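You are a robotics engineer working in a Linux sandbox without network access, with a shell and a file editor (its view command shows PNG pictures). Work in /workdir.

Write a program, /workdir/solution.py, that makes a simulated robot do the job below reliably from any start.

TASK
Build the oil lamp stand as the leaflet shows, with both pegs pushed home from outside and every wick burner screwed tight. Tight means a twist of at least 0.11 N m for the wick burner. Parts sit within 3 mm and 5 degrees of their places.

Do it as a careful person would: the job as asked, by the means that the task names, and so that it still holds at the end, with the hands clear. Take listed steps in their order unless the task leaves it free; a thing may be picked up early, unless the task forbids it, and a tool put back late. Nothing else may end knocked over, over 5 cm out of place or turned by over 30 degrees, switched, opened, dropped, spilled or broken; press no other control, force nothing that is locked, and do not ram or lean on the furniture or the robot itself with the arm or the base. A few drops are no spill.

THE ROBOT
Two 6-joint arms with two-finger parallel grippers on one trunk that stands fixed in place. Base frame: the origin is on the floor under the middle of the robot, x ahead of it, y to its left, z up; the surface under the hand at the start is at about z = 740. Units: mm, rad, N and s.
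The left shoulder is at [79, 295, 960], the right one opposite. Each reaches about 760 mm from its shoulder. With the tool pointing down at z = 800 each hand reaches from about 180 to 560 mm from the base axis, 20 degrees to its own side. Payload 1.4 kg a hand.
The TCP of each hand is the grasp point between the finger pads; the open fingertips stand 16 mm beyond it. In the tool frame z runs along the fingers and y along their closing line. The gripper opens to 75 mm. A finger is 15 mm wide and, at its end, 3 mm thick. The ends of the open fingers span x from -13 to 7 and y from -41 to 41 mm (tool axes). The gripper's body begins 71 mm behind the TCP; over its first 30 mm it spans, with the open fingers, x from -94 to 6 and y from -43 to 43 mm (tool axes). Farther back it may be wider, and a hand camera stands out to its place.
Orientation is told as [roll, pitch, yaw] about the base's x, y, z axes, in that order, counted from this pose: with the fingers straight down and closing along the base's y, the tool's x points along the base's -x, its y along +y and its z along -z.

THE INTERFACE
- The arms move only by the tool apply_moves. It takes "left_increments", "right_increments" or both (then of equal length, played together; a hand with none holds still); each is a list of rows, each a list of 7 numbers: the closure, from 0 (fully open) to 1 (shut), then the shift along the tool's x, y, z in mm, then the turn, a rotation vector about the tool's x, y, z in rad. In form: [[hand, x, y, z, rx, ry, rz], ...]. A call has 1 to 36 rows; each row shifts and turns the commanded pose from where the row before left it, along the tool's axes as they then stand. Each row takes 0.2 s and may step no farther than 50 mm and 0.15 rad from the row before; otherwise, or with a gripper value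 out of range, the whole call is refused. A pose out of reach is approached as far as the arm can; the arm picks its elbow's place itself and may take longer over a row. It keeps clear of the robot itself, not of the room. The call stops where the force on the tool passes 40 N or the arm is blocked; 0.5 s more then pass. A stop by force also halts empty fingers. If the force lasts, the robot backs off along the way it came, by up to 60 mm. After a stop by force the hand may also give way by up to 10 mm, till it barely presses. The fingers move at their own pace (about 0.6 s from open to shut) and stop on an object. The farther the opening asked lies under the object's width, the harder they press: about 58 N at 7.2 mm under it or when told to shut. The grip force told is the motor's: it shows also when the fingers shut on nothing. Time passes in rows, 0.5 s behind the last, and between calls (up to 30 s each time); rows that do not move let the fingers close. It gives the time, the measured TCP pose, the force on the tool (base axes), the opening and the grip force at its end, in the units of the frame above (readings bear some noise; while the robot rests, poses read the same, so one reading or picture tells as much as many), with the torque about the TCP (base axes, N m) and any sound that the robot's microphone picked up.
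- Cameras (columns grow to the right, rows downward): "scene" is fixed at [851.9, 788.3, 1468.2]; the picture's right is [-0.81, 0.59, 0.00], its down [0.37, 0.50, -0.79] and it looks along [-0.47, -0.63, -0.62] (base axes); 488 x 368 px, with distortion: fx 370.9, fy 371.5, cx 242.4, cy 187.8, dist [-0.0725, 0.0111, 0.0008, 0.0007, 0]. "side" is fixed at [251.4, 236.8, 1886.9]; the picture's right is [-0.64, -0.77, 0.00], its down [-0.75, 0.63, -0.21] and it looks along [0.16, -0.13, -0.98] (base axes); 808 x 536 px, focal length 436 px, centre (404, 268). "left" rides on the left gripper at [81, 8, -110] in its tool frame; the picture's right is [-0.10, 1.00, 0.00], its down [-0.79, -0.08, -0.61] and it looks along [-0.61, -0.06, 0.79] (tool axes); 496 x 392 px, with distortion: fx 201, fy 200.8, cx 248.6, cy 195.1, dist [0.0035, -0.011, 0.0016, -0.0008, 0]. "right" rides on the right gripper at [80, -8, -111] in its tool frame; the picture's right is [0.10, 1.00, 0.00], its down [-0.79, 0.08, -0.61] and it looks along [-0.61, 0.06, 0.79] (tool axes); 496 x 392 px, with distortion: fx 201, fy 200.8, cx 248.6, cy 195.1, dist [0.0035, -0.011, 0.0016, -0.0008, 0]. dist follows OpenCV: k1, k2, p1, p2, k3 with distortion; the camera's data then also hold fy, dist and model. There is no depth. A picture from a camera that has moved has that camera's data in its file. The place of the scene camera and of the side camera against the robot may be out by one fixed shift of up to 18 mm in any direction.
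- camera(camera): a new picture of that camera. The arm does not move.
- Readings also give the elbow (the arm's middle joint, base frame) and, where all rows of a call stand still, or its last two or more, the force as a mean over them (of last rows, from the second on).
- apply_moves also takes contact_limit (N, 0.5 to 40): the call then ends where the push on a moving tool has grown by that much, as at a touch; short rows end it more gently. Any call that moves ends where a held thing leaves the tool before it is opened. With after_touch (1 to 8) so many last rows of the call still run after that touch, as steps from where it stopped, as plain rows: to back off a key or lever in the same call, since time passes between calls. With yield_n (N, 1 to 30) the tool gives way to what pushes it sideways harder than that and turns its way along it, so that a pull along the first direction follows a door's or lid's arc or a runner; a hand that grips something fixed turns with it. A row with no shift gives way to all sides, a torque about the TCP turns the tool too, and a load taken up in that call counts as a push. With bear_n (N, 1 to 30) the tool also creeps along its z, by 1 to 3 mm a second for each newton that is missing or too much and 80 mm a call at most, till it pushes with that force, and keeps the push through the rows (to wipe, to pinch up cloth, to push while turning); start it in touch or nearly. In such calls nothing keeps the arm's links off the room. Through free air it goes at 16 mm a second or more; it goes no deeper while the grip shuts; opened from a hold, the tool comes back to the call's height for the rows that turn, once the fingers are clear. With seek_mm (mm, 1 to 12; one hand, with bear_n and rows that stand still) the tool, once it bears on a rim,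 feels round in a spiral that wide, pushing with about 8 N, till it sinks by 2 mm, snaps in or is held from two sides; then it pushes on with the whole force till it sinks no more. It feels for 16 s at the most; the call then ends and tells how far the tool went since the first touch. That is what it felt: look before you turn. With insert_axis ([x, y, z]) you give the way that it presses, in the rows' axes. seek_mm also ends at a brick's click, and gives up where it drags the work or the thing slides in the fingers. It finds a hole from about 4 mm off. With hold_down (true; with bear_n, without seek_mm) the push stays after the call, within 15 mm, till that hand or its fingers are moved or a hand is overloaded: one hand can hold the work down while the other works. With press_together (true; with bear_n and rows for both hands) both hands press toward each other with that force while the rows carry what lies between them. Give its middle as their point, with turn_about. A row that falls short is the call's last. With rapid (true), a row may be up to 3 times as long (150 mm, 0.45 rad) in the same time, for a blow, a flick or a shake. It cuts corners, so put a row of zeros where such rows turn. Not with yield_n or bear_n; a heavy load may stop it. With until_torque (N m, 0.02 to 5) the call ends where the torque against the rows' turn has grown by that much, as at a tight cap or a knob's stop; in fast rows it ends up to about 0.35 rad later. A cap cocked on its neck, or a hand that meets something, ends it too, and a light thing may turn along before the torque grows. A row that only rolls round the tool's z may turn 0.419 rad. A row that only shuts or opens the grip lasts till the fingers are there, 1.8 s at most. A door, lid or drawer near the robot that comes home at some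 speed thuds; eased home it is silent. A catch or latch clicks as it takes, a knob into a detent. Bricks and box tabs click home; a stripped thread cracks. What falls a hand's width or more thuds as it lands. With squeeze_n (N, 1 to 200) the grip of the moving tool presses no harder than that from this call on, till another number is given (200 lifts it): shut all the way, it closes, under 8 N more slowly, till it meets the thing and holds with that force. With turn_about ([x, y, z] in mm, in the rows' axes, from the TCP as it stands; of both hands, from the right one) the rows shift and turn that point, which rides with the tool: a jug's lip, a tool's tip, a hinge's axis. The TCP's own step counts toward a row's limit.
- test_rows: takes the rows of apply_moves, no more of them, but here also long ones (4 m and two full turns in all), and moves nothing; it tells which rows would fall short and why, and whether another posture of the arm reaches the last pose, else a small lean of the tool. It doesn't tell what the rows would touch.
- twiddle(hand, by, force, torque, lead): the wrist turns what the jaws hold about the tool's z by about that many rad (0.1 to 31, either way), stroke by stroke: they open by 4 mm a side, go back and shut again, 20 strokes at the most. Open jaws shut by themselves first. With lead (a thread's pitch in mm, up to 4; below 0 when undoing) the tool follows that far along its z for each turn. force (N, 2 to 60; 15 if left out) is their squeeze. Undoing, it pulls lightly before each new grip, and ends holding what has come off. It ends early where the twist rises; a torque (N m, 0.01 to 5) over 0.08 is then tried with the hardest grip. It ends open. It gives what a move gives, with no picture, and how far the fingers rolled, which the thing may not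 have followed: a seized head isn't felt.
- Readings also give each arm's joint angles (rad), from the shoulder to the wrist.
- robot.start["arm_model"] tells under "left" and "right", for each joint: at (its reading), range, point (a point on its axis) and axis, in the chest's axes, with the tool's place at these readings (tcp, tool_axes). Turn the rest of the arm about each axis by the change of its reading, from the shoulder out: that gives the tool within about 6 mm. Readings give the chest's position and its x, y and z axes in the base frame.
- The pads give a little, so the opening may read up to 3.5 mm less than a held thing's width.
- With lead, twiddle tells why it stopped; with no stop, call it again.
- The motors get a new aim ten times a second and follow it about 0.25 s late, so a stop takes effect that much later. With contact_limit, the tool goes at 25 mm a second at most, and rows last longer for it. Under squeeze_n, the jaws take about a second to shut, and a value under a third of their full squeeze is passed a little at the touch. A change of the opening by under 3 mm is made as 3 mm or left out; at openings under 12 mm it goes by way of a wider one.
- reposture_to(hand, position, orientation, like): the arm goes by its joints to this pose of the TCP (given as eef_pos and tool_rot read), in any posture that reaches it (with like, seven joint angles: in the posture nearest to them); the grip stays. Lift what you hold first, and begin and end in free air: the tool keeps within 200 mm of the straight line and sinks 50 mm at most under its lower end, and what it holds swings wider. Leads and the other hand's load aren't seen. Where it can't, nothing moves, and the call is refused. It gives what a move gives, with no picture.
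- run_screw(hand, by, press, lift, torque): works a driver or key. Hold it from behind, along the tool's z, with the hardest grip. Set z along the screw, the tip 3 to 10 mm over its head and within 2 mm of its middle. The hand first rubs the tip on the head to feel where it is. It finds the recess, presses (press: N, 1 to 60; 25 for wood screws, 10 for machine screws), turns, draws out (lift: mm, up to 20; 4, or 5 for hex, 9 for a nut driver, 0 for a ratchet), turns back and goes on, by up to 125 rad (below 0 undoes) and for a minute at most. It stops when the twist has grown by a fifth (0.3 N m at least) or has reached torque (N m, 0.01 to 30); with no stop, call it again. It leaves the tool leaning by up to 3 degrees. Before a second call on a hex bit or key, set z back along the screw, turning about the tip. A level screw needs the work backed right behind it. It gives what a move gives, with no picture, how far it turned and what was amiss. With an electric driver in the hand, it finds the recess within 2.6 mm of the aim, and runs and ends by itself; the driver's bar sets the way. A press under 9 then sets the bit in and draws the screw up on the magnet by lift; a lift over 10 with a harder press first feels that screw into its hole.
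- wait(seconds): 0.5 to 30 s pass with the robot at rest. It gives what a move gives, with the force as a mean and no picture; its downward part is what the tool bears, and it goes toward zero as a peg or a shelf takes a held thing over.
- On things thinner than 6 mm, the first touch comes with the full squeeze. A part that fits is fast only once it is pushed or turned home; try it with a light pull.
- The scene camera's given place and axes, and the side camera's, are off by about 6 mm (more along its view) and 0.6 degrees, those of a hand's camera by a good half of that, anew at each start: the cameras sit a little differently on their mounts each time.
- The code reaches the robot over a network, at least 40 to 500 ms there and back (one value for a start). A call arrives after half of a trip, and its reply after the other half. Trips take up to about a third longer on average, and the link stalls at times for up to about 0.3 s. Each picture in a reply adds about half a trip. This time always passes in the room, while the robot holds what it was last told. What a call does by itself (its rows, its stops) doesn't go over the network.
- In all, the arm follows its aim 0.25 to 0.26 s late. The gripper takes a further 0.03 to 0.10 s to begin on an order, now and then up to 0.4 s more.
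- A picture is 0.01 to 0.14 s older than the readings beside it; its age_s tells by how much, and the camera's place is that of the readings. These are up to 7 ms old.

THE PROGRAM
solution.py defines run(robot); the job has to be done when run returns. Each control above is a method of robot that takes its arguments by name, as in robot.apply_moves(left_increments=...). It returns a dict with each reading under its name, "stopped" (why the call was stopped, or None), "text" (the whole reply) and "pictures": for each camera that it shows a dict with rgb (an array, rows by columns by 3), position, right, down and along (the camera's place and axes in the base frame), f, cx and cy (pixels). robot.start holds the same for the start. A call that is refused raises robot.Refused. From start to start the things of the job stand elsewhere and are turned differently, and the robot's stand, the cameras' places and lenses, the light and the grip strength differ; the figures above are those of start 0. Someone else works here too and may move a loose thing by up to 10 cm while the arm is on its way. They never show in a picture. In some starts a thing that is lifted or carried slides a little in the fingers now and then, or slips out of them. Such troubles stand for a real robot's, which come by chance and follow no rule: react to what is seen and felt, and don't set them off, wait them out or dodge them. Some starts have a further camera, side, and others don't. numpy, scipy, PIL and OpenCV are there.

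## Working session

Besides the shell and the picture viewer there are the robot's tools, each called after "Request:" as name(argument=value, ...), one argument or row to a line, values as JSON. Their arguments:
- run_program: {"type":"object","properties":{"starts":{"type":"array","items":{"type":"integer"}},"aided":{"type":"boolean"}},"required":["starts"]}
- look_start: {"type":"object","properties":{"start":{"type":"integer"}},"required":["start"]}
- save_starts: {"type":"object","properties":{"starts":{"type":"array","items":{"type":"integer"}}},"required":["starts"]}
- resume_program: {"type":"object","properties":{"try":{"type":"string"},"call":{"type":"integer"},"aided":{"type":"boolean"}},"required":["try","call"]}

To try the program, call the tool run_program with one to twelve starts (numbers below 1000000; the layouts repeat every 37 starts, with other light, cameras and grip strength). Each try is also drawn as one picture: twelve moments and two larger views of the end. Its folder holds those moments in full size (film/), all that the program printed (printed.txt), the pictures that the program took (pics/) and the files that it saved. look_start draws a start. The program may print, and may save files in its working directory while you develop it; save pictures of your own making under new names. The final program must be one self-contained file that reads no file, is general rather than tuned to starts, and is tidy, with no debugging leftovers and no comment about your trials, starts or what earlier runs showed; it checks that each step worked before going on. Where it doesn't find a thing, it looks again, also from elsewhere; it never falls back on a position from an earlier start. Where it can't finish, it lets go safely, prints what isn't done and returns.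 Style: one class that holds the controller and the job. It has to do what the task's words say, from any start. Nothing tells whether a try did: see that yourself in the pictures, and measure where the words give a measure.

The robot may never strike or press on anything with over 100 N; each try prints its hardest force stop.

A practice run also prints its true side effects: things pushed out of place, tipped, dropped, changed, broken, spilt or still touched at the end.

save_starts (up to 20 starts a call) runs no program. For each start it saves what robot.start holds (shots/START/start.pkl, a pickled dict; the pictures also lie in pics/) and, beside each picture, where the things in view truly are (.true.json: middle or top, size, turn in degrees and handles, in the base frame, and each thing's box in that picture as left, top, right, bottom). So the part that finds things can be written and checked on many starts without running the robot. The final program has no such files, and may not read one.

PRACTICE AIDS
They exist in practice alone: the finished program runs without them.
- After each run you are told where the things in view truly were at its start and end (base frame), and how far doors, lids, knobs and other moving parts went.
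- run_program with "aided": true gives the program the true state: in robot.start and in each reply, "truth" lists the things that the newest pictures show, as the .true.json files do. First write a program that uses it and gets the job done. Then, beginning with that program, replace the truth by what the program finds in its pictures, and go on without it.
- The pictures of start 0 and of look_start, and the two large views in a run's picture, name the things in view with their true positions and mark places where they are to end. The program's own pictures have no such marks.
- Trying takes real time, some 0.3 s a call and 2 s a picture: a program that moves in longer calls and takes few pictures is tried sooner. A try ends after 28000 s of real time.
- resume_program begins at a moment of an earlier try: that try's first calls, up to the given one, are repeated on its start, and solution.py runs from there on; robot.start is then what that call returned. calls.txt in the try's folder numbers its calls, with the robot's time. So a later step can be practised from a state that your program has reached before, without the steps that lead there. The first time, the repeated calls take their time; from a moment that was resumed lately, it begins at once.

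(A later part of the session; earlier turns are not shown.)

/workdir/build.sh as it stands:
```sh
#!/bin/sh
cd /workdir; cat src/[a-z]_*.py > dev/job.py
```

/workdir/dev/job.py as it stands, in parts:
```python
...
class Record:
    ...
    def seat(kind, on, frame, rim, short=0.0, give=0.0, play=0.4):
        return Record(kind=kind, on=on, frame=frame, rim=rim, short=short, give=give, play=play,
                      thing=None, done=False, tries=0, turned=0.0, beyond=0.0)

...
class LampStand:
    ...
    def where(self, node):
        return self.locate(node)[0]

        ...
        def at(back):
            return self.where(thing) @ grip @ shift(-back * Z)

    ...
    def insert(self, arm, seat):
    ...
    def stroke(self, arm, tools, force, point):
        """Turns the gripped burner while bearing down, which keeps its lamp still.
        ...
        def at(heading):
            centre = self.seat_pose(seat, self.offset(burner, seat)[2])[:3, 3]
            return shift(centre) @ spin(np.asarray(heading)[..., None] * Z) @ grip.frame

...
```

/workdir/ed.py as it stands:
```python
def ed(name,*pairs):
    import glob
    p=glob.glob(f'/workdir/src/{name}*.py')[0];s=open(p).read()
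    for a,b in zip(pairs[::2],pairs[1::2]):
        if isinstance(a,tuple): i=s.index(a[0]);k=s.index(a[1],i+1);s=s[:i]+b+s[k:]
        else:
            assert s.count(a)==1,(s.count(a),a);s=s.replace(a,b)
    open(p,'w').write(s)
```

```bash
cd /workdir && grep " X" runs/037_start211/ev.txt | cut -c1-220; tail -3 runs/037_start211/ev.txt
```

```text
 813 1690.2 X right 7.330382858376184 5.497787143782138 [582.3, -118.2, 866.7] [567.8, 4.8, 740.2]
 822 1705.4 X f0.0 lat0.0 uNone shutFalse ang1.83 r0 -0.028 tw [0.11, 0.047, 0.066] raw 0.06 F [-7.7, -5.3, -1.1] [6.0, 22.0, -7.0, 15.0, 16.0, 19.0] None
 829 1725.0 X f0.0 lat0.0 uNone shutFalse ang1.82 r0 0.052 tw [0.12, 0.111, 0.102] raw 0.07 F [-7.5, -5.3, -1.0] [6.0, 29.0, -23.0, 26.0, 15.0, 25.0] None
 837 1745.8 X f0.0 lat0.0 uNone shutFalse ang1.83 r0 -0.005 tw [0.055, 0.101, 0.108] raw 0.02 F [-7.2, -4.1, -1.5] [10.0, 23.0, -5.0, 13.0, 19.0, 23.0] None
 844 1765.4 X f0.0 lat0.0 uNone shutFalse ang1.83 r0 -0.102 tw [0.123, 0.135, 0.097] raw 0.08 F [-6.6, -4.8, -1.5] [8.0, 28.0, -14.0, 11.0, 17.0, 20.0] None
 853 1787.5 X f0.0 lat0.0 uNone shutTrue ang1.83 r0 0.06 tw [0.091, 0.045, 0.116] raw 0.06 F [-5.4, -3.8, 0.8] [7.0, 28.0, -17.0, 25.0, 16.0, 25.0] None
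 862 1810.7 X f0.0 lat0.0 uNone shutTrue ang1.83 r0 0.066 tw [0.085, 0.088, 0.091] raw 0.04 F [-7.7, -4.8, -1.1] [8.0, 22.0, -4.0, 14.0, 19.0, 24.0] None
 871 1833.7 X f0.0 lat0.0 uNone shutTrue ang1.83 r0 0.066 tw [0.072, 0.082, 0.089] raw 0.02 F [-7.7, -4.4, 0.2] [7.0, 28.0, -20.0, 22.0, 18.0, 22.0] None
 880 1856.4 X f17.4 lat0.0 uNone shutTrue ang1.81 r0 -0.047 tw [0.193, 0.143, 0.072] raw 0.16 F [-3.3, -3.7, 15.9] [7.0, 124.0, 56.0, 86.0, -96.0, 37.0] None
 889 1879.9 X f17.4 lat0.0 uNone shutTrue ang1.81 r0 0.052 tw [0.226, 0.185, 0.079] raw 0.18 F [-3.7, -4.2, 17.2] [5.0, 128.0, 53.0, 83.0, -97.0, 36.0] None
 898 1902.9 X f17.4 lat0.0 uNone shutTrue ang1.81 r0 0.115 tw [0.214, 0.115, 0.083] raw 0.2 F [-1.0, -1.8, 15.9] [8.0, 123.0, 56.0, 85.0, -91.0, 37.0] None
 907 1926.4 X f17.4 lat0.0 uNone shutTrue ang1.81 r0 -0.056 tw [0.201, 0.178, 0.09] raw 0.17 F [-3.4, -3.1, 16.0] [7.0, 134.0, 44.0, 92.0, -99.0, 45.0] None
 917 1952.4 X f17.4 lat0.0 u0.06 shutTrue ang1.81 r0 0.135 tw [0.255, 0.187, 0.143] raw 0.22 F [-3.7, -2.1, 16.9] [5.0, 127.0, 61.0, 78.0, -94.0, 38.0] None
 924 1968.9 X f17.4 lat0.0 u0.09 shutTrue ang0.30 r0 0.052 tw [0.004] raw 0.0 F [0.1, -0.7, -0.6] [2.0, -5.0, 8.0, -10.0, 4.0, 5.0] stopped in row 5 (right hand): the torqu
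 935 1984.3 X f17.4 lat0.0 u0.12 shutTrue ang0.06 r0 -0.039 tw [0.029] raw 0.03 F [-0.7, -0.3, 0.6] [-1.0, -5.0, 5.0, -9.0, 5.0, 10.0] stopped in row 4 (right hand): the torqu
 941 1994.4 X f17.4 lat0.0 u0.15 shutTrue ang0.40 r0 0.02 tw [0.004] raw 0.0 F [1.9, 0.7, 1.7] [0.0, -6.0, 5.0, -5.0, 2.0, 5.0] stopped in row 7 (right hand): the torqu
 949 2012.9 X f17.4 lat0.0 u0.18 shutTrue ang1.82 r0 0.104 tw [0.187, 0.143, 0.143] raw 0.15 F [-3.5, -3.8, 15.2] [6.0, 123.0, 52.0, 83.0, -104.0, 26.0] None
 957 2036.9 X f0.0 lat0.0 u0.03 shutFalse ang1.83 r0 -0.019 tw [0.086, 0.125, 0.126] raw 0.03 F [-7.2, -5.8, -1.2] [7.0, 29.0, -23.0, 22.0, 18.0, 20.0] None
 966 2059.0 X f21.5 lat5.0 uNone shutTrue ang1.81 r0 0.064 tw [0.343, 0.283, 0.2] raw 0.31 F [-5.5, -3.3, 19.1] [6.0, 138.0, 58.0, 16.0, -129.0, 75.0] None
 976 2082.2 X f21.5 lat5.0 uNone shutTrue ang1.81 r0 0.058 tw [0.33, 0.245, 0.169] raw 0.28 F [-6.6, -3.5, 19.8] [5.0, 135.0, 60.0, 13.0, -127.0, 71.0] None
 986 2105.8 X f21.5 lat5.0 uNone shutTrue ang1.81 r0 0.007 tw [0.332, 0.157, 0.122] raw 0.3 F [-5.2, -3.1, 18.9] [6.0, 139.0, 48.0, 20.0, -131.0, 74.0] None
 996 2129.4 X f26.0 lat12.0 uNone shutTrue ang1.79 r0 -0.056 tw [0.452, 0.374, 0.249] raw 0.46 F [-9.9, -6.1, 22.6] [10.0, 146.0, 61.0, -104.0, -173.0, 137.0] None
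1009 2156.4 X f26.0 lat12.0 uNone shutTrue ang1.82 r0 -0.054 tw [0.183, 0.18, 0.132] raw 0.26 F [-10.1, -6.6, 22.1] [18.0, 153.0, 43.0, -80.0, -185.0, 111.0] None
1022 2183.5 X f26.0 lat12.0 uNone shutTrue ang1.79 r0 -0.028 tw [0.423, 0.349, 0.16] raw 0.38 F [-10.9, -6.0, 22.6] [4.0, 139.0, 70.0, -123.0, -181.0, 130.0] None
1026 2193.9 X end [567.8, 4.8, 740.2] [-1.7, 0.5, -0.6, 0.5, 0.4, -0.0]
1026 2193.9 X end [567.8, 4.8, 740.2] [-1.7, 0.5, -0.6, 0.5, 0.4, -0.0]
1027 2197.1 END ['burner', 'burner', 'chimney', 'chimney', 'chimney', 'chimney', 'finial']
1027 2197.1 CK 1027
```

```bash
cd /workdir && cat > /tmp/e.py <<'EOF'
import sys; sys.path.insert(0, '/workdir')
from ed import ed
ed('f',
'''    def stroke(self, arm, tools, force, point):
        """Turns the gripped burner while bearing down, which keeps its lamp still.
''',
'''    def stroke(self, arm, tools, force, point):
        """Turns the gripped burner while bearing on it with a force, which keeps its lamp still.
''',
'''        wrenches = np.column_stack([np.tile(-Z, (len(way), 1)), np.cross(Z, point - tools[:, :3, 3])])
        bends = force * np.einsum(''',
'''        wrenches = np.column_stack([np.tile(force, (len(way), 1)), np.cross(point - tools[:, :3, 3], force)])
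        bends = np.einsum(''',
'''        while seat.turned < limit and stops < 3:
''',
'''        # A slanted hand cannot bear down as hard, so at the stop it also leans the lamp on its recess.
        lean = 0.3 * at(headings)[:, :3, 2].mean(0) * [1, 1, 0]
        while seat.turned < limit and stops < 3:
''',
'''self.stroke(arm, at(headings), force, self.where(burner)[:3, 3])''',
'''self.stroke(arm, at(headings), force * (at_stop * lean - Z), self.where(burner)[:3, 3])''')
EOF
./py /tmp/e.py && ./build.sh && diff <(sed -n 1,2428p dev/solution_instrumented_036.py) dev/job.py; awk 'length>120' dev/job.py; grep " grip " runs/036_start211/ev.txt; cp dev/job.py solution.py
timeout 200 ./py dev/dry.py "[26]" 2>&1 | tail -5
```

```text
2279c2279
<         """Turns the gripped burner while bearing down, which keeps its lamp still.
---
>         """Turns the gripped burner while bearing on it with a force, which keeps its lamp still.
2285,2286c2285,2286
<         wrenches = np.column_stack([np.tile(-Z, (len(way), 1)), np.cross(Z, point - tools[:, :3, 3])])
<         bends = force * np.einsum("nw,nwj->nj", wrenches, jacobian(arm.side, self.true_joints(arm, way))) / STIFFNESS
---
>         wrenches = np.column_stack([np.tile(force, (len(way), 1)), np.cross(point - tools[:, :3, 3], force)])
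>         bends = np.einsum("nw,nwj->nj", wrenches, jacobian(arm.side, self.true_joints(arm, way))) / STIFFNESS
2308a2309,2310
>         # A slanted hand cannot bear down as hard, so at the stop it also leans the lamp on its recess.
>         lean = 0.3 * at(headings)[:, :3, 2].mean(0) * [1, 1, 0]
2318c2320
<             twist = self.stroke(arm, at(headings), force, self.where(burner)[:3, 3])
---
>             twist = self.stroke(arm, at(headings), force * (at_stop * lean - Z), self.where(burner)[:3, 3])
 518  943.1   grip left tilt 30 [7.07, 4.71]
 659 1296.7   grip right tilt 40 [7.59, 5.5]
 764 1558.5   grip right tilt 40 [7.33, 5.5]
 841 1735.6   grip right tilt 40 [7.59, 5.76]
1010 2141.1   grip left tilt 40 [6.81, 4.71]
26 63s p262 m357 yeR* poL fiR* poR peL peR* peR yeL yeR grR grL buL s11 buR s11 buL s12 buR s12 chL chL chR chR fiR | ok {'fit_rail>approach>settle>glide:rail': '-8.2/105', 'fit_rail>let_rail_go>back_off>glide:rail': '-8.1/126'}
```

Request:
run_program(
  starts=[285,281,258,3001,4242,5150,6007,7013,8101,9000,12350,31416],
)

```text
start 285: the program ran to its end; ended at 2886 s after 1441 calls; force stops 0; side effects: none; picture: runs/038_start285/film.png
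truly, at the start (base frame, mm): lamp stand base middle [566.0, 5.0, 755.0], turned -83.0 degrees; lamp rail middle [443.0, 77.0, 749.0], turned -90.0 degrees; stand post middle [715.0, 395.0, 796.0], turned -103.0 degrees; locking peg middle [345.0, 190.0, 748.0], turned -119.0 degrees; stand post middle [707.0, -99.0, 796.0], turned 146.0 degrees; locking peg middle [336.0, -82.0, 748.0], turned -63.0 degrees; green oil lamp middle [700.0, 250.0, 766.0], turned 97.0 degrees; glass chimney middle [523.0, 384.0, 771.0], turned 145.0 degrees; yellow oil lamp middle [497.0, 519.0, 766.0], turned -168.0 degrees; glass chimney middle [377.0, 341.0, 771.0], turned 164.0 degrees; yellow oil lamp middle [711.0, -33.0, 766.0], turned 177.0 degrees; glass chimney middle [402.0, -199.0, 771.0], turned 36.0 degrees; green oil lamp middle [414.0, -372.0, 766.0], turned -15.0 degrees; glass chimney middle [450.0, -263.0, 771.0], turned 90.0 degrees; crescent finial middle [679.0, -212.0, 828.0], turned -163.0 degrees; wick burner middle [344.0, 58.0, 757.0], turned 109.0 degrees
truly, at the end (base frame, mm): lamp stand base middle [566.0, 5.0, 755.0], turned -83.0 degrees; lamp rail middle [567.0, 5.0, 827.0], turned -83.0 degrees; stand post middle [546.0, 182.0, 804.0], turned -83.0 degrees; locking peg middle [545.0, 188.0, 844.0], turned 96.0 degrees; stand post middle [587.0, -172.0, 804.0], turned 97.0 degrees; locking peg middle [587.0, -178.0, 844.0], turned 7.0 degrees; green oil lamp middle [552.0, 130.0, 850.0], turned 175.0 degrees; glass chimney middle [552.0, 129.0, 897.0], turned 105.0 degrees; yellow oil lamp middle [562.0, 52.0, 850.0], turned -66.0 degrees; glass chimney middle [561.0, 53.0, 897.0], turned 142.0 degrees; yellow oil lamp middle [572.0, -43.0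, 850.0], turned -77.0 degrees; glass chimney middle [573.0, -42.0, 897.0], turned 48.0 degrees; green oil lamp middle [582.0, -120.0, 850.0], turned 46.0 degrees; glass chimney middle [583.0, -120.0, 897.0], turned 141.0 degrees; crescent finial middle [567.0, 5.0, 912.0], turned -80.0 degrees; wick burner middle [562.0, 52.0, 884.0], turned -77.0 degrees
Setback: the hand does not get to the yellow
Setback: out of the left arm's reach
Setback: the finial does not sit right
The lamp stand is built.

start 281: the program ran to its end; ended at 2887 s after 1368 calls; force stops 0; side effects: none; picture: runs/038_start281/film.png
truly, at the start (base frame, mm): lamp stand base middle [406.0, 20.0, 755.0], turned -90.0 degrees; lamp rail middle [300.0, 56.0, 749.0], turned -88.0 degrees; stand post middle [550.0, 106.0, 796.0], turned 137.0 degrees; locking peg middle [231.0, 68.0, 748.0], turned -103.0 degrees; stand post middle [511.0, 32.0, 796.0], turned 111.0 degrees; locking peg middle [189.0, -66.0, 748.0], turned -95.0 degrees; green oil lamp middle [300.0, 316.0, 766.0], turned 107.0 degrees; glass chimney middle [213.0, 469.0, 771.0], turned 88.0 degrees; yellow oil lamp middle [541.0, 292.0, 766.0], turned -98.0 degrees; glass chimney middle [529.0, 185.0, 771.0], turned 38.0 degrees; yellow oil lamp middle [538.0, -115.0, 766.0], turned 101.0 degrees; glass chimney middle [501.0, -238.0, 771.0], turned -4.0 degrees; green oil lamp middle [662.0, -251.0, 766.0], turned -34.0 degrees; glass chimney middle [333.0, -256.0, 771.0], turned 171.0 degrees; crescent finial middle [217.0, -459.0, 747.0], turned -6.0 degrees; wick burner middle [320.0, 505.0, 757.0], turned -64.0 degrees
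truly, at the end (base frame, mm): lamp stand base middle [406.0, 19.0, 755.0], turned -90.0 degrees; lamp rail middle [406.0, 20.0, 827.0], turned -90.0 degrees; stand post middle [406.0, 197.0, 804.0], turned 90.0 degrees; locking peg middle [407.0, 204.0, 844.0], turned 90.0 degrees; stand post middle [406.0, -159.0, 804.0], turned 90.0 degrees; locking peg middle [406.0, -165.0, 844.0], turned 90.0 degrees; green oil lamp middle [406.0, 144.0, 850.0], turned 150.0 degrees; glass chimney middle [406.0, 144.0, 897.0], turned -32.0 degrees; yellow oil lamp middle [405.0, 68.0, 850.0], turned -43.0 degrees; glass chimney middle [405.0, 67.0, 897.0], turned 61.0 degrees; yellow oil lamp middle [405.0, -28.0, 850.0], turned -6.0 degrees; glass chimney middle [404.0, -28.0, 897.0], turned 37.0 degrees; green oil lamp middle [406.0, -106.0, 850.0], turned 30.0 degrees; glass chimney middle [405.0, -106.0, 897.0], turned -170.0 degrees; crescent finial middle [406.0, 20.0, 912.0], turned 91.0 degrees; wick burner middle [405.0, 68.0, 884.0], turned -46.0 degrees
Setback: a peg is not home yet
Setback: stopped in row 8 (right hand): the held thing left the tool; the commanded pose is now the measured one
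Setback: the yellow is not found
Setback: the yellow is not where it was
Setback: the hand does not get to the burner
Setback: the finial does not sit right
The lamp stand is built.

start 258: the program ran to its end; ended at 2696 s after 1243 calls; force stops 0; side effects: none; picture: runs/038_start258/film.png
truly, at the start (base frame, mm): lamp stand base middle [544.0, -66.0, 755.0], turned -91.0 degrees; lamp rail middle [446.0, -24.0, 749.0], turned -90.0 degrees; stand post middle [668.0, 136.0, 796.0], turned 108.0 degrees; locking peg middle [390.0, 113.0, 748.0], turned -101.0 degrees; stand post middle [408.0, -338.0, 796.0], turned 132.0 degrees; locking peg middle [360.0, -206.0, 748.0], turned -84.0 degrees; green oil lamp middle [670.0, -66.0, 766.0], turned 175.0 degrees; glass chimney middle [487.0, 355.0, 771.0], turned 67.0 degrees; yellow oil lamp middle [405.0, 349.0, 766.0], turned -128.0 degrees; glass chimney middle [445.0, 264.0, 771.0], turned -14.0 degrees; yellow oil lamp middle [765.0, -354.0, 766.0], turned 94.0 degrees; glass chimney middle [660.0, -264.0, 771.0], turned -130.0 degrees; green oil lamp middle [626.0, -344.0, 766.0], turned 178.0 degrees; glass chimney middle [559.0, -379.0, 771.0], turned -56.0 degrees; crescent finial middle [399.0, -516.0, 828.0], turned -11.0 degrees; wick burner middle [380.0, -110.0, 757.0], turned -97.0 degrees
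truly, at the end (base frame, mm): lamp stand base middle [544.0, -66.0, 755.0], turned -91.0 degrees; lamp rail middle [545.0, -66.0, 827.0], turned -91.0 degrees; stand post middle [546.0, 112.0, 804.0], turned 89.0 degrees; locking peg middle [546.0, 119.0, 844.0], turned 89.0 degrees; stand post middle [542.0, -244.0, 804.0], turned 89.0 degrees; locking peg middle [543.0, -252.0, 844.0], turned 90.0 degrees; green oil lamp middle [544.0, -191.0, 850.0], turned 26.0 degrees; glass chimney middle [545.0, 59.0, 897.0], turned 41.0 degrees; yellow oil lamp middle [545.0, -17.0, 850.0], turned -148.0 degrees; glass chimney middle [546.0, -17.0, 897.0], turned -18.0 degrees; yellow oil lamp middle [545.0, -115.0, 850.0], turned -103.0 degrees; glass chimney middle [544.0, -115.0, 897.0], turned -138.0 degrees; green oil lamp middle [545.0, 58.0, 850.0], turned 4.0 degrees; glass chimney middle [544.0, -191.0, 897.0], turned -27.0 degrees; crescent finial middle [544.0, -67.0, 912.0], turned 89.0 degrees; wick burner middle [545.0, -115.0, 884.0], turned 34.0 degrees
The lamp stand is built.

start 3001: the program ran to its end; ended at 3025 s after 1322 calls; force stops 0; side effects: none; picture: runs/038_start3001/film.png
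truly, at the start (base frame, mm): lamp stand base middle [510.0, -29.0, 755.0], turned -90.0 degrees; lamp rail middle [407.0, 64.0, 749.0], turned -89.0 degrees; stand post middle [616.0, -27.0, 796.0], turned -48.0 degrees; locking peg middle [331.0, 117.0, 748.0], turned -79.0 degrees; stand post middle [547.0, -517.0, 796.0], turned -120.0 degrees; locking peg middle [331.0, -130.0, 748.0], turned -85.0 degrees; green oil lamp middle [296.0, 221.0, 766.0], turned 135.0 degrees; glass chimney middle [573.0, 248.0, 771.0], turned 142.0 degrees; yellow oil lamp middle [613.0, 335.0, 766.0], turned 132.0 degrees; glass chimney middle [651.0, 151.0, 771.0], turned -10.0 degrees; yellow oil lamp middle [343.0, -266.0, 766.0], turned 87.0 degrees; glass chimney middle [705.0, -410.0, 771.0], turned 130.0 degrees; green oil lamp middle [455.0, -458.0, 766.0], turned 12.0 degrees; glass chimney middle [278.0, -237.0, 771.0], turned 82.0 degrees; crescent finial middle [629.0, -172.0, 828.0], turned -78.0 degrees; wick burner middle [293.0, -54.0, 757.0], turned -126.0 degrees
truly, at the end (base frame, mm): lamp stand base middle [510.0, -29.0, 755.0], turned -90.0 degrees; lamp rail middle [511.0, -29.0, 827.0], turned -90.0 degrees; stand post middle [509.0, 148.0, 804.0], turned -90.0 degrees; locking peg middle [509.0, 155.0, 844.0], turned 90.0 degrees; stand post middle [511.0, -208.0, 804.0], turned -90.0 degrees; locking peg middle [512.0, -214.0, 844.0], turned 91.0 degrees; green oil lamp middle [511.0, 96.0, 850.0], turned -148.0 degrees; glass chimney middle [510.0, 18.0, 897.0], turned 91.0 degrees; yellow oil lamp middle [511.0, 18.0, 850.0], turned -132.0 degrees; glass chimney middle [511.0, -77.0, 897.0], turned -14.0 degrees; yellow oil lamp middle [510.0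, -76.0, 850.0], turned -37.0 degrees; glass chimney middle [513.0, -153.0, 897.0], turned 105.0 degrees; green oil lamp middle [512.0, -154.0, 850.0], turned -124.0 degrees; glass chimney middle [512.0, 96.0, 897.0], turned 125.0 degrees; crescent finial middle [511.0, -30.0, 912.0], turned -87.0 degrees; wick burner middle [511.0, 96.0, 884.0], turned 2.0 degrees
Setback: stopped in row 8 (right hand): the held thing left the tool; the commanded pose is now the measured one
Setback: the green is not where it was
Setback: stopped in row 16 (left hand): the held thing left the tool; the commanded pose is now the measured one
Setback: the finial is not where it was
Setback: the finial does not sit right
The lamp stand is built.

start 4242: the program ran to its end; ended at 2649 s after 1256 calls; force stops 0; side effects: none; picture: runs/038_start4242/film.png
truly, at the start (base frame, mm): lamp stand base middle [481.0, -2.0, 755.0], turned -88.0 degrees; lamp rail middle [286.0, 86.0, 749.0], turned -91.0 degrees; stand post middle [334.0, 355.0, 796.0], turned -143.0 degrees; locking peg middle [186.0, 116.0, 748.0], turned -66.0 degrees; stand post middle [201.0, -353.0, 796.0], turned -35.0 degrees; locking peg middle [220.0, -19.0, 748.0], turned -73.0 degrees; green oil lamp middle [225.0, 341.0, 766.0], turned 160.0 degrees; glass chimney middle [503.0, 459.0, 771.0], turned -8.0 degrees; yellow oil lamp middle [371.0, 203.0, 766.0], turned -77.0 degrees; glass chimney middle [466.0, 296.0, 771.0], turned 79.0 degrees; yellow oil lamp middle [325.0, -383.0, 766.0], turned -40.0 degrees; glass chimney middle [308.0, -157.0, 771.0], turned 68.0 degrees; green oil lamp middle [332.0, -248.0, 766.0], turned -87.0 degrees; glass chimney middle [196.0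, -180.0, 771.0], turned 91.0 degrees; crescent finial middle [551.0, -289.0, 828.0], turned -89.0 degrees; wick burner middle [296.0, 436.0, 757.0], turned 39.0 degrees
truly, at the end (base frame, mm): lamp stand base middle [481.0, -2.0, 755.0], turned -88.0 degrees; lamp rail middle [482.0, -3.0, 827.0], turned -88.0 degrees; stand post middle [474.0, 175.0, 804.0], turned -88.0 degrees; locking peg middle [489.0, -187.0, 844.0], turned -87.0 degrees; stand post middle [489.0, -180.0, 804.0], turned 92.0 degrees; locking peg middle [473.0, 182.0, 844.0], turned -88.0 degrees; green oil lamp middle [476.0, 123.0, 850.0], turned 126.0 degrees; glass chimney middle [476.0, 123.0, 897.0], turned -62.0 degrees; yellow oil lamp middle [481.0, 46.0, 850.0], turned 61.0 degrees; glass chimney middle [482.0, 46.0, 897.0], turned 48.0 degrees; yellow oil lamp middle [483.0, -50.0, 850.0], turned 10.0 degrees; glass chimney middle [484.0, -50.0, 897.0], turned 61.0 degrees; green oil lamp middle [486.0, -127.0, 850.0], turned -129.0 degrees; glass chimney middle [486.0, -128.0, 897.0], turned 12.0 degrees; crescent finial middle [482.0, -3.0, 912.0], turned -86.0 degrees; wick burner middle [476.0, 123.0, 884.0], turned 91.0 degrees
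Setback: a peg is not home yet
The lamp stand is built.

start 5150: the program ran to its end; ended at 2410 s after 1072 calls; force stops 0; side effects: none; picture: runs/038_start5150/film.png
truly, at the start (base frame, mm): lamp stand base middle [494.0, 32.0, 755.0], turned -88.0 degrees; lamp rail middle [371.0, 116.0, 749.0], turned -92.0 degrees; stand post middle [635.0, 134.0, 796.0], turned 94.0 degrees; locking peg middle [302.0, 111.0, 748.0], turned -86.0 degrees; stand post middle [600.0, 61.0, 796.0], turned 8.0 degrees; locking peg middle [284.0, -49.0, 748.0], turned -87.0 degrees; green oil lamp middle [568.0, 569.0, 766.0], turned 128.0 degrees; glass chimney middle [476.0, 289.0, 771.0], turned 53.0 degrees; yellow oil lamp middle [619.0, 311.0, 766.0], turned 115.0 degrees; glass chimney middle [653.0, 412.0, 771.0], turned -69.0 degrees; yellow oil lamp middle [663.0, 18.0, 766.0], turned 85.0 degrees; glass chimney middle [674.0, -70.0, 771.0], turned -179.0 degrees; green oil lamp middle [478.0, -368.0, 766.0], turned 88.0 degrees; glass chimney middle [287.0, -165.0, 771.0], turned 104.0 degrees; crescent finial middle [348.0, -303.0, 828.0], turned 78.0 degrees; wick burner middle [541.0, 358.0, 757.0], turned -90.0 degrees
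truly, at the end (base frame, mm): lamp stand base middle [494.0, 32.0, 755.0], turned -88.0 degrees; lamp rail middle [495.0, 33.0, 827.0], turned -88.0 degrees; stand post middle [487.0, 211.0, 804.0], turned 92.0 degrees; locking peg middle [487.0, 217.0, 844.0], turned 92.0 degrees; stand post middle [502.0, -145.0, 804.0], turned -88.0 degrees; locking peg middle [502.0, -155.0, 844.0], turned 93.0 degrees; green oil lamp middle [489.0, 158.0, 850.0], turned -68.0 degrees; glass chimney middle [489.0, 158.0, 897.0], turned -22.0 degrees; yellow oil lamp middle [494.0, 81.0, 850.0], turned -34.0 degrees; glass chimney middle [499.0, -15.0, 897.0], turned -104.0 degrees; yellow oil lamp middle [498.0, -14.0, 850.0], turned 126.0 degrees; glass chimney middle [501.0, -92.0, 897.0], turned 149.0 degrees; green oil lamp middle [501.0, -91.0, 850.0], turned 78.0 degrees; glass chimney middle [495.0, 81.0, 897.0], turned 144.0 degrees; crescent finial middle [496.0, 33.0, 912.0], turned 87.0 degrees; wick burner middle [494.0, 81.0, 884.0], turned 106.0 degrees
The lamp stand is built.

start 6007: the program ran to its end; ended at 2127 s after 1061 calls; force stops 0; side effects: none; picture: runs/038_start6007/film.png
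truly, at the start (base frame, mm): lamp stand base middle [460.0, -79.0, 755.0], turned -92.0 degrees; lamp rail middle [337.0, 41.0, 749.0], turned -92.0 degrees; stand post middle [499.0, 256.0, 796.0], turned -54.0 degrees; locking peg middle [278.0, 105.0, 748.0], turned -90.0 degrees; stand post middle [669.0, -409.0, 796.0], turned 10.0 degrees; locking peg middle [249.0, -132.0, 748.0], turned -86.0 degrees; green oil lamp middle [582.0, 59.0, 766.0], turned 170.0 degrees; glass chimney middle [333.0, 336.0, 771.0], turned -40.0 degrees; yellow oil lamp middle [256.0, 415.0, 766.0], turned -15.0 degrees; glass chimney middle [573.0, 320.0, 771.0], turned 130.0 degrees; yellow oil lamp middle [261.0, -211.0, 766.0], turned 141.0 degrees; glass chimney middle [544.0, -507.0, 771.0], turned 48.0 degrees; green oil lamp middle [678.0, -323.0, 766.0], turned -79.0 degrees; glass chimney middle [373.0, -409.0, 771.0], turned 15.0 degrees; crescent finial middle [498.0, -368.0, 828.0], turned 22.0 degrees; wick burner middle [257.0, -55.0, 757.0], turned 146.0 degrees
truly, at the end (base frame, mm): lamp stand base middle [460.0, -79.0, 755.0], turned -92.0 degrees; lamp rail middle [460.0, -79.0, 827.0], turned -92.0 degrees; stand post middle [466.0, 98.0, 804.0], turned -92.0 degrees; locking peg middle [467.0, 105.0, 844.0], turned 88.0 degrees; stand post middle [453.0, -257.0, 804.0], turned 88.0 degrees; locking peg middle [453.0, -264.0, 844.0], turned 88.0 degrees; green oil lamp middle [466.0, 45.0, 850.0], turned -128.0 degrees; glass chimney middle [467.0, 45.0, 897.0], turned -74.0 degrees; yellow oil lamp middle [461.0, -30.0, 850.0], turned -146.0 degrees; glass chimney middle [462.0, -31.0, 897.0], turned 83.0 degrees; yellow oil lamp middle [457.0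, -127.0, 850.0], turned -127.0 degrees; glass chimney middle [457.0, -128.0, 897.0], turned 103.0 degrees; green oil lamp middle [454.0, -205.0, 850.0], turned 71.0 degrees; glass chimney middle [454.0, -204.0, 897.0], turned 59.0 degrees; crescent finial middle [460.0, -80.0, 912.0], turned 87.0 degrees; wick burner middle [457.0, -127.0, 884.0], turned -148.0 degrees
Setback: the peg does not sit right
The lamp stand is built.

start 7013: the program ran to its end; ended at 2513 s after 1128 calls; force stops 0; side effects: none; picture: runs/038_start7013/film.png
truly, at the start (base frame, mm): lamp stand base middle [454.0, 113.0, 755.0], turned -89.0 degrees; lamp rail middle [350.0, 73.0, 749.0], turned -89.0 degrees; stand post middle [573.0, 464.0, 796.0], turned 110.0 degrees; locking peg middle [279.0, 237.0, 748.0], turned -64.0 degrees; stand post middle [592.0, -50.0, 796.0], turned -49.0 degrees; locking peg middle [226.0, 82.0, 748.0], turned -64.0 degrees; green oil lamp middle [507.0, 460.0, 766.0], turned 5.0 degrees; glass chimney middle [241.0, 340.0, 771.0], turned 104.0 degrees; yellow oil lamp middle [344.0, 477.0, 766.0], turned -108.0 degrees; glass chimney middle [344.0, 345.0, 771.0], turned -137.0 degrees; yellow oil lamp middle [405.0, -199.0, 766.0], turned -133.0 degrees; glass chimney middle [574.0, 106.0, 771.0], turned -39.0 degrees; green oil lamp middle [377.0, -282.0, 766.0], turned 14.0 degrees; glass chimney middle [439.0, -278.0, 771.0], turned -179.0 degrees; crescent finial middle [537.0, -142.0, 828.0], turned -85.0 degrees; wick burner middle [597.0, 340.0, 757.0], turned -70.0 degrees
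truly, at the end (base frame, mm): lamp stand base middle [454.0, 113.0, 755.0], turned -89.0 degrees; lamp rail middle [455.0, 114.0, 827.0], turned -89.0 degrees; stand post middle [451.0, 292.0, 804.0], turned 91.0 degrees; stand post middle [458.0, -64.0, 804.0], turned -89.0 degrees; locking peg middle [459.0, -71.0, 844.0], turned 91.0 degrees; green oil lamp middle [453.0, 239.0, 850.0], turned 23.0 degrees; glass chimney middle [453.0, 239.0, 897.0], turned 31.0 degrees; yellow oil lamp middle [454.0, 161.0, 850.0], turned 167.0 degrees; glass chimney middle [454.0, 160.0, 897.0], turned -153.0 degrees; yellow oil lamp middle [455.0, 66.0, 850.0], turned -50.0 degrees; glass chimney middle [456.0, 66.0, 897.0], turned -4.0 degrees; green oil lamp middle [457.0, -9.0, 850.0], turned 149.0 degrees; glass chimney middle [458.0, -9.0, 897.0], turned -146.0 degrees; crescent finial middle [455.0, 114.0, 912.0], turned -88.0 degrees; wick burner middle [455.0, 66.0, 884.0], turned -23.0 degrees; wick burner middle [454.0, 161.0, 884.0], turned -158.0 degrees
The lamp stand is built.

start 8101: the program ran to its end; ended at 2275 s after 1038 calls; force stops 0; side effects: none; picture: runs/038_start8101/film.png
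truly, at the start (base frame, mm): lamp stand base middle [404.0, -7.0, 755.0], turned -91.0 degrees; lamp rail middle [304.0, -53.0, 749.0], turned -91.0 degrees; stand post middle [518.0, 359.0, 796.0], turned -83.0 degrees; locking peg middle [222.0, 132.0, 748.0], turned -100.0 degrees; stand post middle [625.0, -192.0, 796.0], turned -90.0 degrees; locking peg middle [184.0, 3.0, 748.0], turned -96.0 degrees; green oil lamp middle [527.0, 65.0, 766.0], turned 35.0 degrees; glass chimney middle [386.0, 317.0, 771.0], turned -127.0 degrees; yellow oil lamp middle [536.0, 219.0, 766.0], turned 2.0 degrees; glass chimney middle [194.0, 253.0, 771.0], turned -175.0 degrees; yellow oil lamp middle [511.0, -114.0, 766.0], turned 106.0 degrees; glass chimney middle [363.0, -312.0, 771.0], turned 8.0 degrees; green oil lamp middle [535.0, -460.0, 766.0], turned 4.0 degrees; glass chimney middle [660.0, -374.0, 771.0], turned 12.0 degrees; crescent finial middle [374.0, -450.0, 828.0], turned 163.0 degrees; wick burner middle [276.0, 215.0, 757.0], turned 70.0 degrees
truly, at the end (base frame, mm): lamp stand base middle [404.0, -7.0, 755.0], turned -91.0 degrees; lamp rail middle [404.0, -6.0, 827.0], turned -91.0 degrees; stand post middle [408.0, 172.0, 804.0], turned -91.0 degrees; locking peg middle [409.0, 178.0, 844.0], turned 89.0 degrees; stand post middle [400.0, -184.0, 804.0], turned -91.0 degrees; locking peg middle [400.0, -191.0, 844.0], turned 89.0 degrees; green oil lamp middle [407.0, 120.0, 850.0], turned 90.0 degrees; glass chimney middle [404.0, 43.0, 897.0], turned -175.0 degrees; yellow oil lamp middle [405.0, 43.0, 850.0], turned 81.0 degrees; glass chimney middle [407.0, 120.0, 897.0], turned -149.0 degrees; yellow oil lamp middle [404.0, -53.0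, 850.0], turned -148.0 degrees; glass chimney middle [401.0, -130.0, 897.0], turned 47.0 degrees; green oil lamp middle [401.0, -131.0, 850.0], turned 133.0 degrees; glass chimney middle [405.0, -52.0, 897.0], turned 32.0 degrees; crescent finial middle [404.0, -6.0, 912.0], turned -92.0 degrees; wick burner middle [405.0, 43.0, 884.0], turned 180.0 degrees
Setback: the peg does not sit right
The lamp stand is built.

start 9000: the program ran to its end; ended at 2254 s after 1053 calls; force stops 0; side effects: none; picture: runs/038_start9000/film.png
truly, at the start (base frame, mm): lamp stand base middle [456.0, 70.0, 755.0], turned -90.0 degrees; lamp rail middle [342.0, 71.0, 749.0], turned -88.0 degrees; stand post middle [601.0, 159.0, 796.0], turned 131.0 degrees; locking peg middle [233.0, 138.0, 748.0], turned -115.0 degrees; stand post middle [565.0, -132.0, 796.0], turned -63.0 degrees; locking peg middle [276.0, -51.0, 748.0], turned -84.0 degrees; green oil lamp middle [561.0, 261.0, 766.0], turned -1.0 degrees; glass chimney middle [561.0, 329.0, 771.0], turned -14.0 degrees; yellow oil lamp middle [323.0, 473.0, 766.0], turned -32.0 degrees; glass chimney middle [298.0, 546.0, 771.0], turned -161.0 degrees; yellow oil lamp middle [396.0, -233.0, 766.0], turned -122.0 degrees; glass chimney middle [613.0, -260.0, 771.0], turned 130.0 degrees; green oil lamp middle [492.0, -393.0, 766.0], turned -13.0 degrees; glass chimney middle [509.0, -188.0, 771.0], turned 85.0 degrees; crescent finial middle [232.0, -152.0, 828.0], turned -40.0 degrees; wick burner middle [258.0, 281.0, 757.0], turned 153.0 degrees
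truly, at the end (base frame, mm): lamp stand base middle [456.0, 70.0, 755.0], turned -90.0 degrees; lamp rail middle [456.0, 70.0, 827.0], turned -90.0 degrees; stand post middle [456.0, 248.0, 804.0], turned 90.0 degrees; locking peg middle [457.0, 255.0, 844.0], turned 90.0 degrees; stand post middle [456.0, -108.0, 804.0], turned -90.0 degrees; locking peg middle [457.0, -115.0, 844.0], turned 90.0 degrees; green oil lamp middle [457.0, 194.0, 850.0], turned 62.0 degrees; glass chimney middle [456.0, 117.0, 897.0], turned -45.0 degrees; yellow oil lamp middle [457.0, 117.0, 850.0], turned -30.0 degrees; glass chimney middle [458.0, 193.0, 897.0], turned 141.0 degrees; yellow oil lamp middle [457.0, 22.0, 850.0], turned -123.0 degrees; glass chimney middle [458.0, -55.0, 897.0], turned 158.0 degrees; green oil lamp middle [457.0, -56.0, 850.0], turned 3.0 degrees; glass chimney middle [458.0, 23.0, 897.0], turned 149.0 degrees; crescent finial middle [456.0, 70.0, 912.0], turned 90.0 degrees; wick burner middle [457.0, 194.0, 884.0], turned -169.0 degrees
The lamp stand is built.

start 12350: the program ran to its end; ended at 3054 s after 1252 calls; force stops 0; side effects: none; picture: runs/038_start12350/film.png
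truly, at the start (base frame, mm): lamp stand base middle [506.0, 70.0, 755.0], turned -90.0 degrees; lamp rail middle [371.0, 2.0, 749.0], turned -90.0 degrees; stand post middle [491.0, 390.0, 796.0], turned -158.0 degrees; locking peg middle [417.0, 263.0, 748.0], turned -93.0 degrees; stand post middle [629.0, -66.0, 796.0], turned -50.0 degrees; locking peg middle [307.0, 29.0, 748.0], turned -78.0 degrees; green oil lamp middle [601.0, 315.0, 766.0], turned -88.0 degrees; glass chimney middle [667.0, 384.0, 771.0], turned -155.0 degrees; yellow oil lamp middle [343.0, 484.0, 766.0], turned 165.0 degrees; glass chimney middle [550.0, 453.0, 771.0], turned 126.0 degrees; yellow oil lamp middle [606.0, 110.0, 766.0], turned -63.0 degrees; glass chimney middle [486.0, -358.0, 771.0], turned -143.0 degrees; green oil lamp middle [621.0, -177.0, 766.0], turned 117.0 degrees; glass chimney middle [294.0, -244.0, 771.0], turned 126.0 degrees; crescent finial middle [687.0, -261.0, 828.0], turned 157.0 degrees; wick burner middle [371.0, 252.0, 757.0], turned 149.0 degrees
truly, at the end (base frame, mm): lamp stand base middle [505.0, 58.0, 755.0], turned -90.0 degrees; lamp rail middle [506.0, 57.0, 827.0], turned -90.0 degrees; stand post middle [504.0, 235.0, 804.0], turned -90.0 degrees; locking peg middle [504.0, 242.0, 844.0], turned 90.0 degrees; stand post middle [507.0, -121.0, 804.0], turned -90.0 degrees; locking peg middle [507.0, -127.0, 844.0], turned 179.0 degrees; green oil lamp middle [504.0, 181.0, 850.0], turned -122.0 degrees; glass chimney middle [508.0, 8.0, 897.0], turned 169.0 degrees; yellow oil lamp middle [505.0, 105.0, 850.0], turned -39.0 degrees; glass chimney middle [505.0, 180.0, 897.0], turned 94.0 degrees; yellow oil lamp middle [508.0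, 9.0, 850.0], turned 113.0 degrees; glass chimney middle [508.0, -67.0, 897.0], turned -105.0 degrees; green oil lamp middle [507.0, -67.0, 850.0], turned 33.0 degrees; glass chimney middle [506.0, 105.0, 897.0], turned -180.0 degrees; crescent finial middle [506.0, 57.0, 912.0], turned 90.0 degrees; wick burner middle [505.0, 105.0, 884.0], turned -20.0 degrees
Setback: a peg is not home yet
Setback: the peg is not where it was
Setback: the green is not where it was
The lamp stand is built.

start 31416: the program ran to its end; ended at 2365 s after 1203 calls; force stops 0; side effects: none; picture: runs/038_start31416/film.png
truly, at the start (base frame, mm): lamp stand base middle [477.0, -48.0, 755.0], turned 95.0 degrees; lamp rail middle [341.0, 40.0, 749.0], turned -92.0 degrees; stand post middle [342.0, 303.0, 796.0], turned -126.0 degrees; locking peg middle [239.0, 40.0, 748.0], turned -108.0 degrees; stand post middle [369.0, -423.0, 796.0], turned 43.0 degrees; locking peg middle [252.0, -95.0, 748.0], turned -94.0 degrees; green oil lamp middle [550.0, 309.0, 766.0], turned 62.0 degrees; glass chimney middle [549.0, 433.0, 771.0], turned -141.0 degrees; yellow oil lamp middle [339.0, 426.0, 766.0], turned -175.0 degrees; glass chimney middle [514.0, 210.0, 771.0], turned 111.0 degrees; yellow oil lamp middle [434.0, -327.0, 766.0], turned 79.0 degrees; glass chimney middle [639.0, -246.0, 771.0], turned -162.0 degrees; green oil lamp middle [563.0, -414.0, 766.0], turned 81.0 degrees; glass chimney middle [353.0, -335.0, 771.0], turned -118.0 degrees; crescent finial middle [464.0, -424.0, 828.0], turned -106.0 degrees; wick burner middle [466.0, 283.0, 757.0], turned -169.0 degrees
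truly, at the end (base frame, mm): lamp stand base middle [477.0, -48.0, 755.0], turned 95.0 degrees; lamp rail middle [478.0, -47.0, 827.0], turned -85.0 degrees; stand post middle [462.0, 130.0, 804.0], turned -85.0 degrees; locking peg middle [461.0, 136.0, 844.0], turned 95.0 degrees; stand post middle [493.0, -225.0, 804.0], turned 95.0 degrees; locking peg middle [494.0, -231.0, 844.0], turned 95.0 degrees; green oil lamp middle [466.0, 78.0, 850.0], turned -112.0 degrees; glass chimney middle [467.0, 77.0, 897.0], turned 176.0 degrees; yellow oil lamp middle [473.0, 1.0, 850.0], turned -156.0 degrees; glass chimney middle [473.0, 1.0, 897.0], turned 46.0 degrees; yellow oil lamp middle [481.0, -95.0, 850.0], turned 39.0 degrees; glass chimney middle [482.0, -94.0, 897.0], turned -168.0 degrees; green oil lamp middle [488.0, -171.0, 850.0], turned -44.0 degrees; glass chimney middle [488.0, -170.0, 897.0], turned -96.0 degrees; crescent finial middle [478.0, -47.0, 912.0], turned -85.0 degrees; wick burner middle [473.0, 1.0, 884.0], turned -126.0 degrees
Setback: the burner is not where it was
The lamp stand is built.
```

View /workdir/runs/038_start7013/film.png

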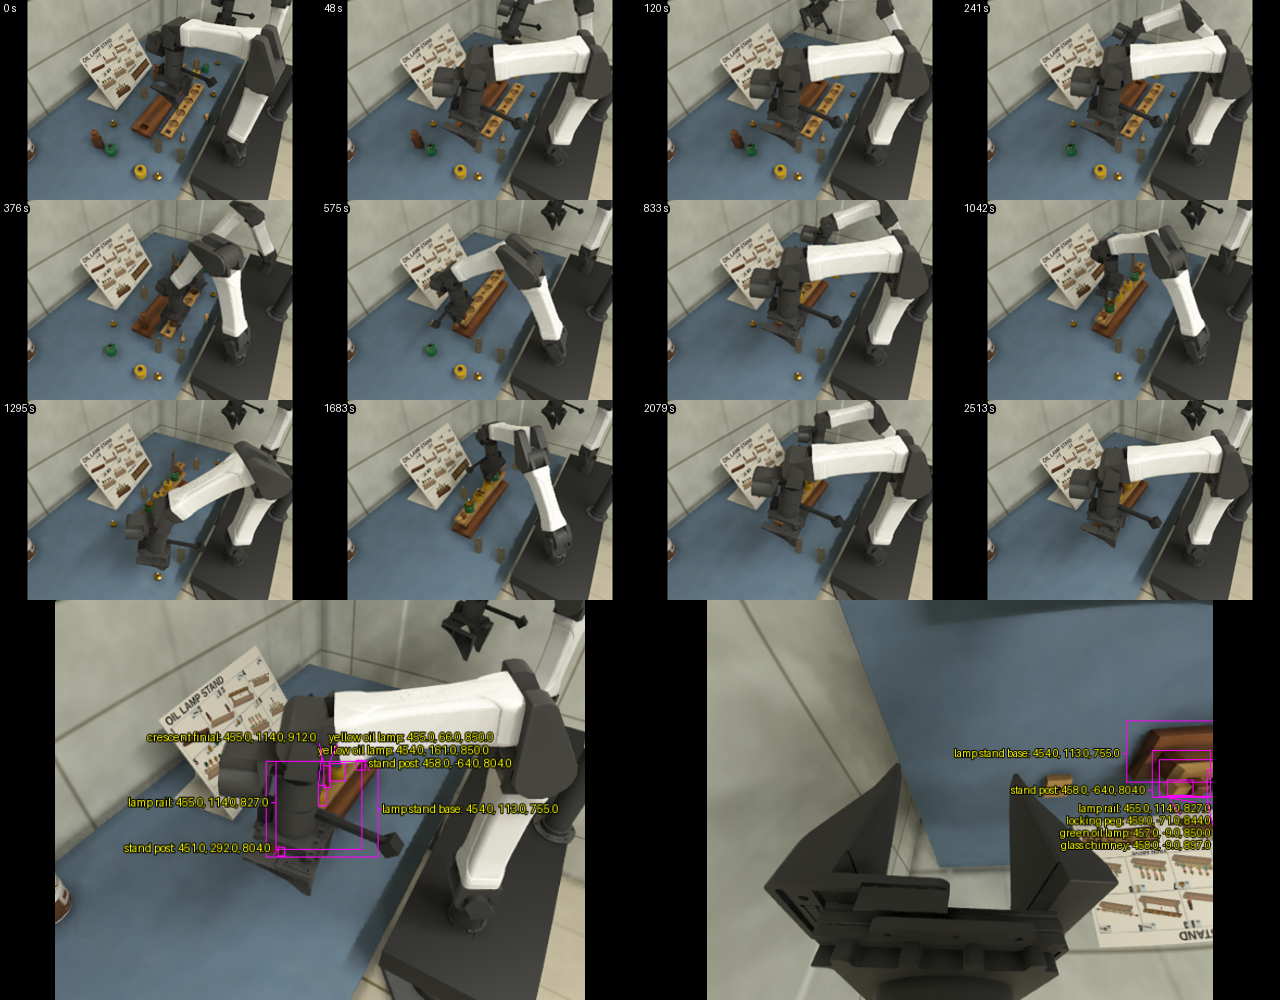

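View /workdir/runs/038_start5150/film.png

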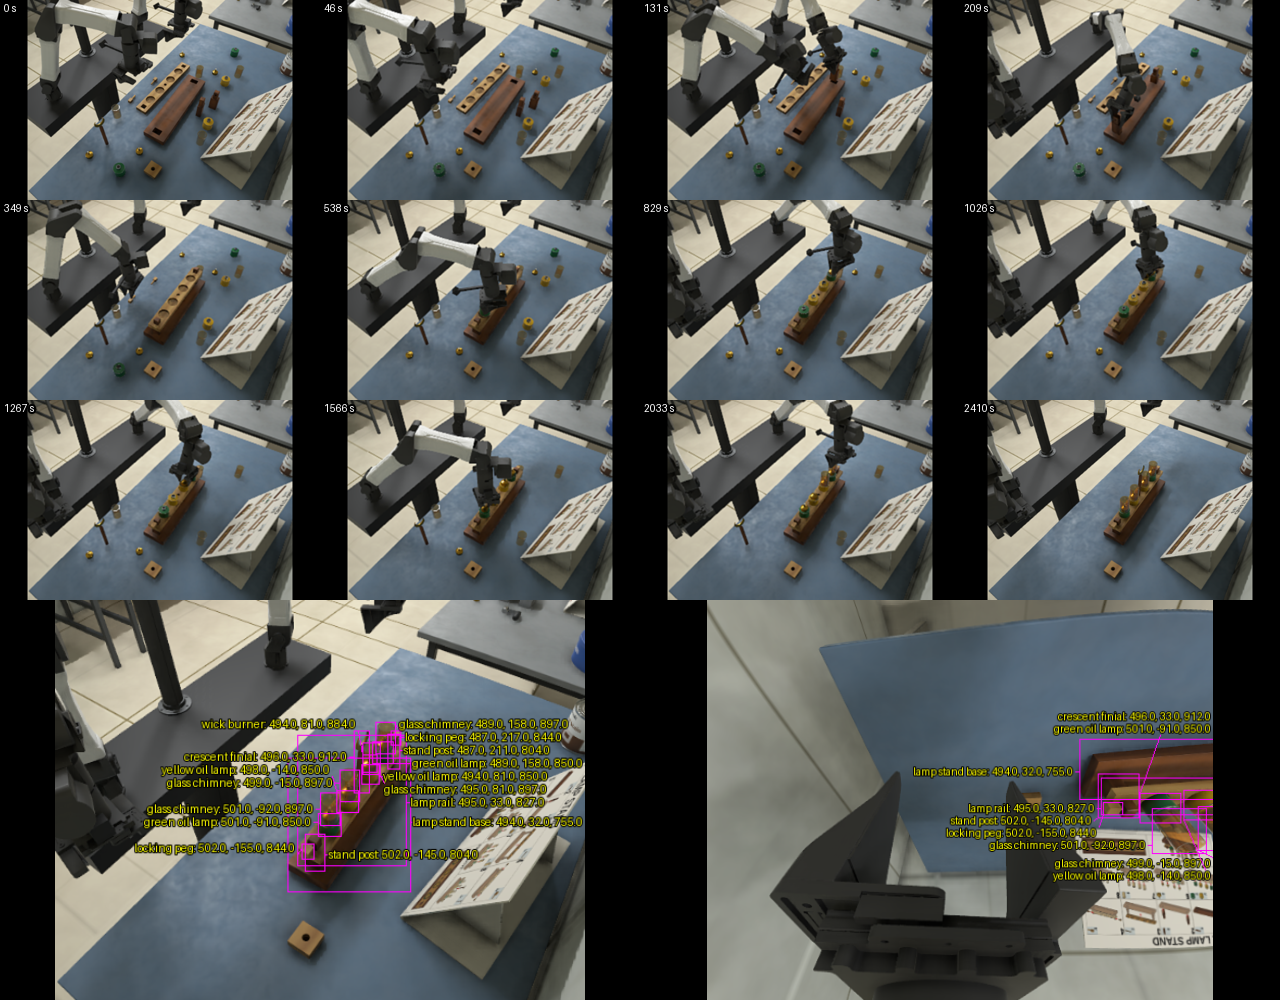

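```bash
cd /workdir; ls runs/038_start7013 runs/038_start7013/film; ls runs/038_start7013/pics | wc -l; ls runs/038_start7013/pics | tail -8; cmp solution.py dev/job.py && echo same
```

```text
runs/038_start7013:
calls.txt
film
film.png
pics
printed.txt
solution.py

runs/038_start7013/film:
00_0s.png
01_48s.png
02_120s.png
03_241s.png
04_376s.png
05_575s.png
06_833s.png
07_1042s.png
08_1295s.png
09_1683s.png
10_2079s.png
11_2513s.png
630
966_right.json
966_right.png
974_right.json
974_right.png
984_right.json
984_right.png
991_right.json
991_right.png
same
```

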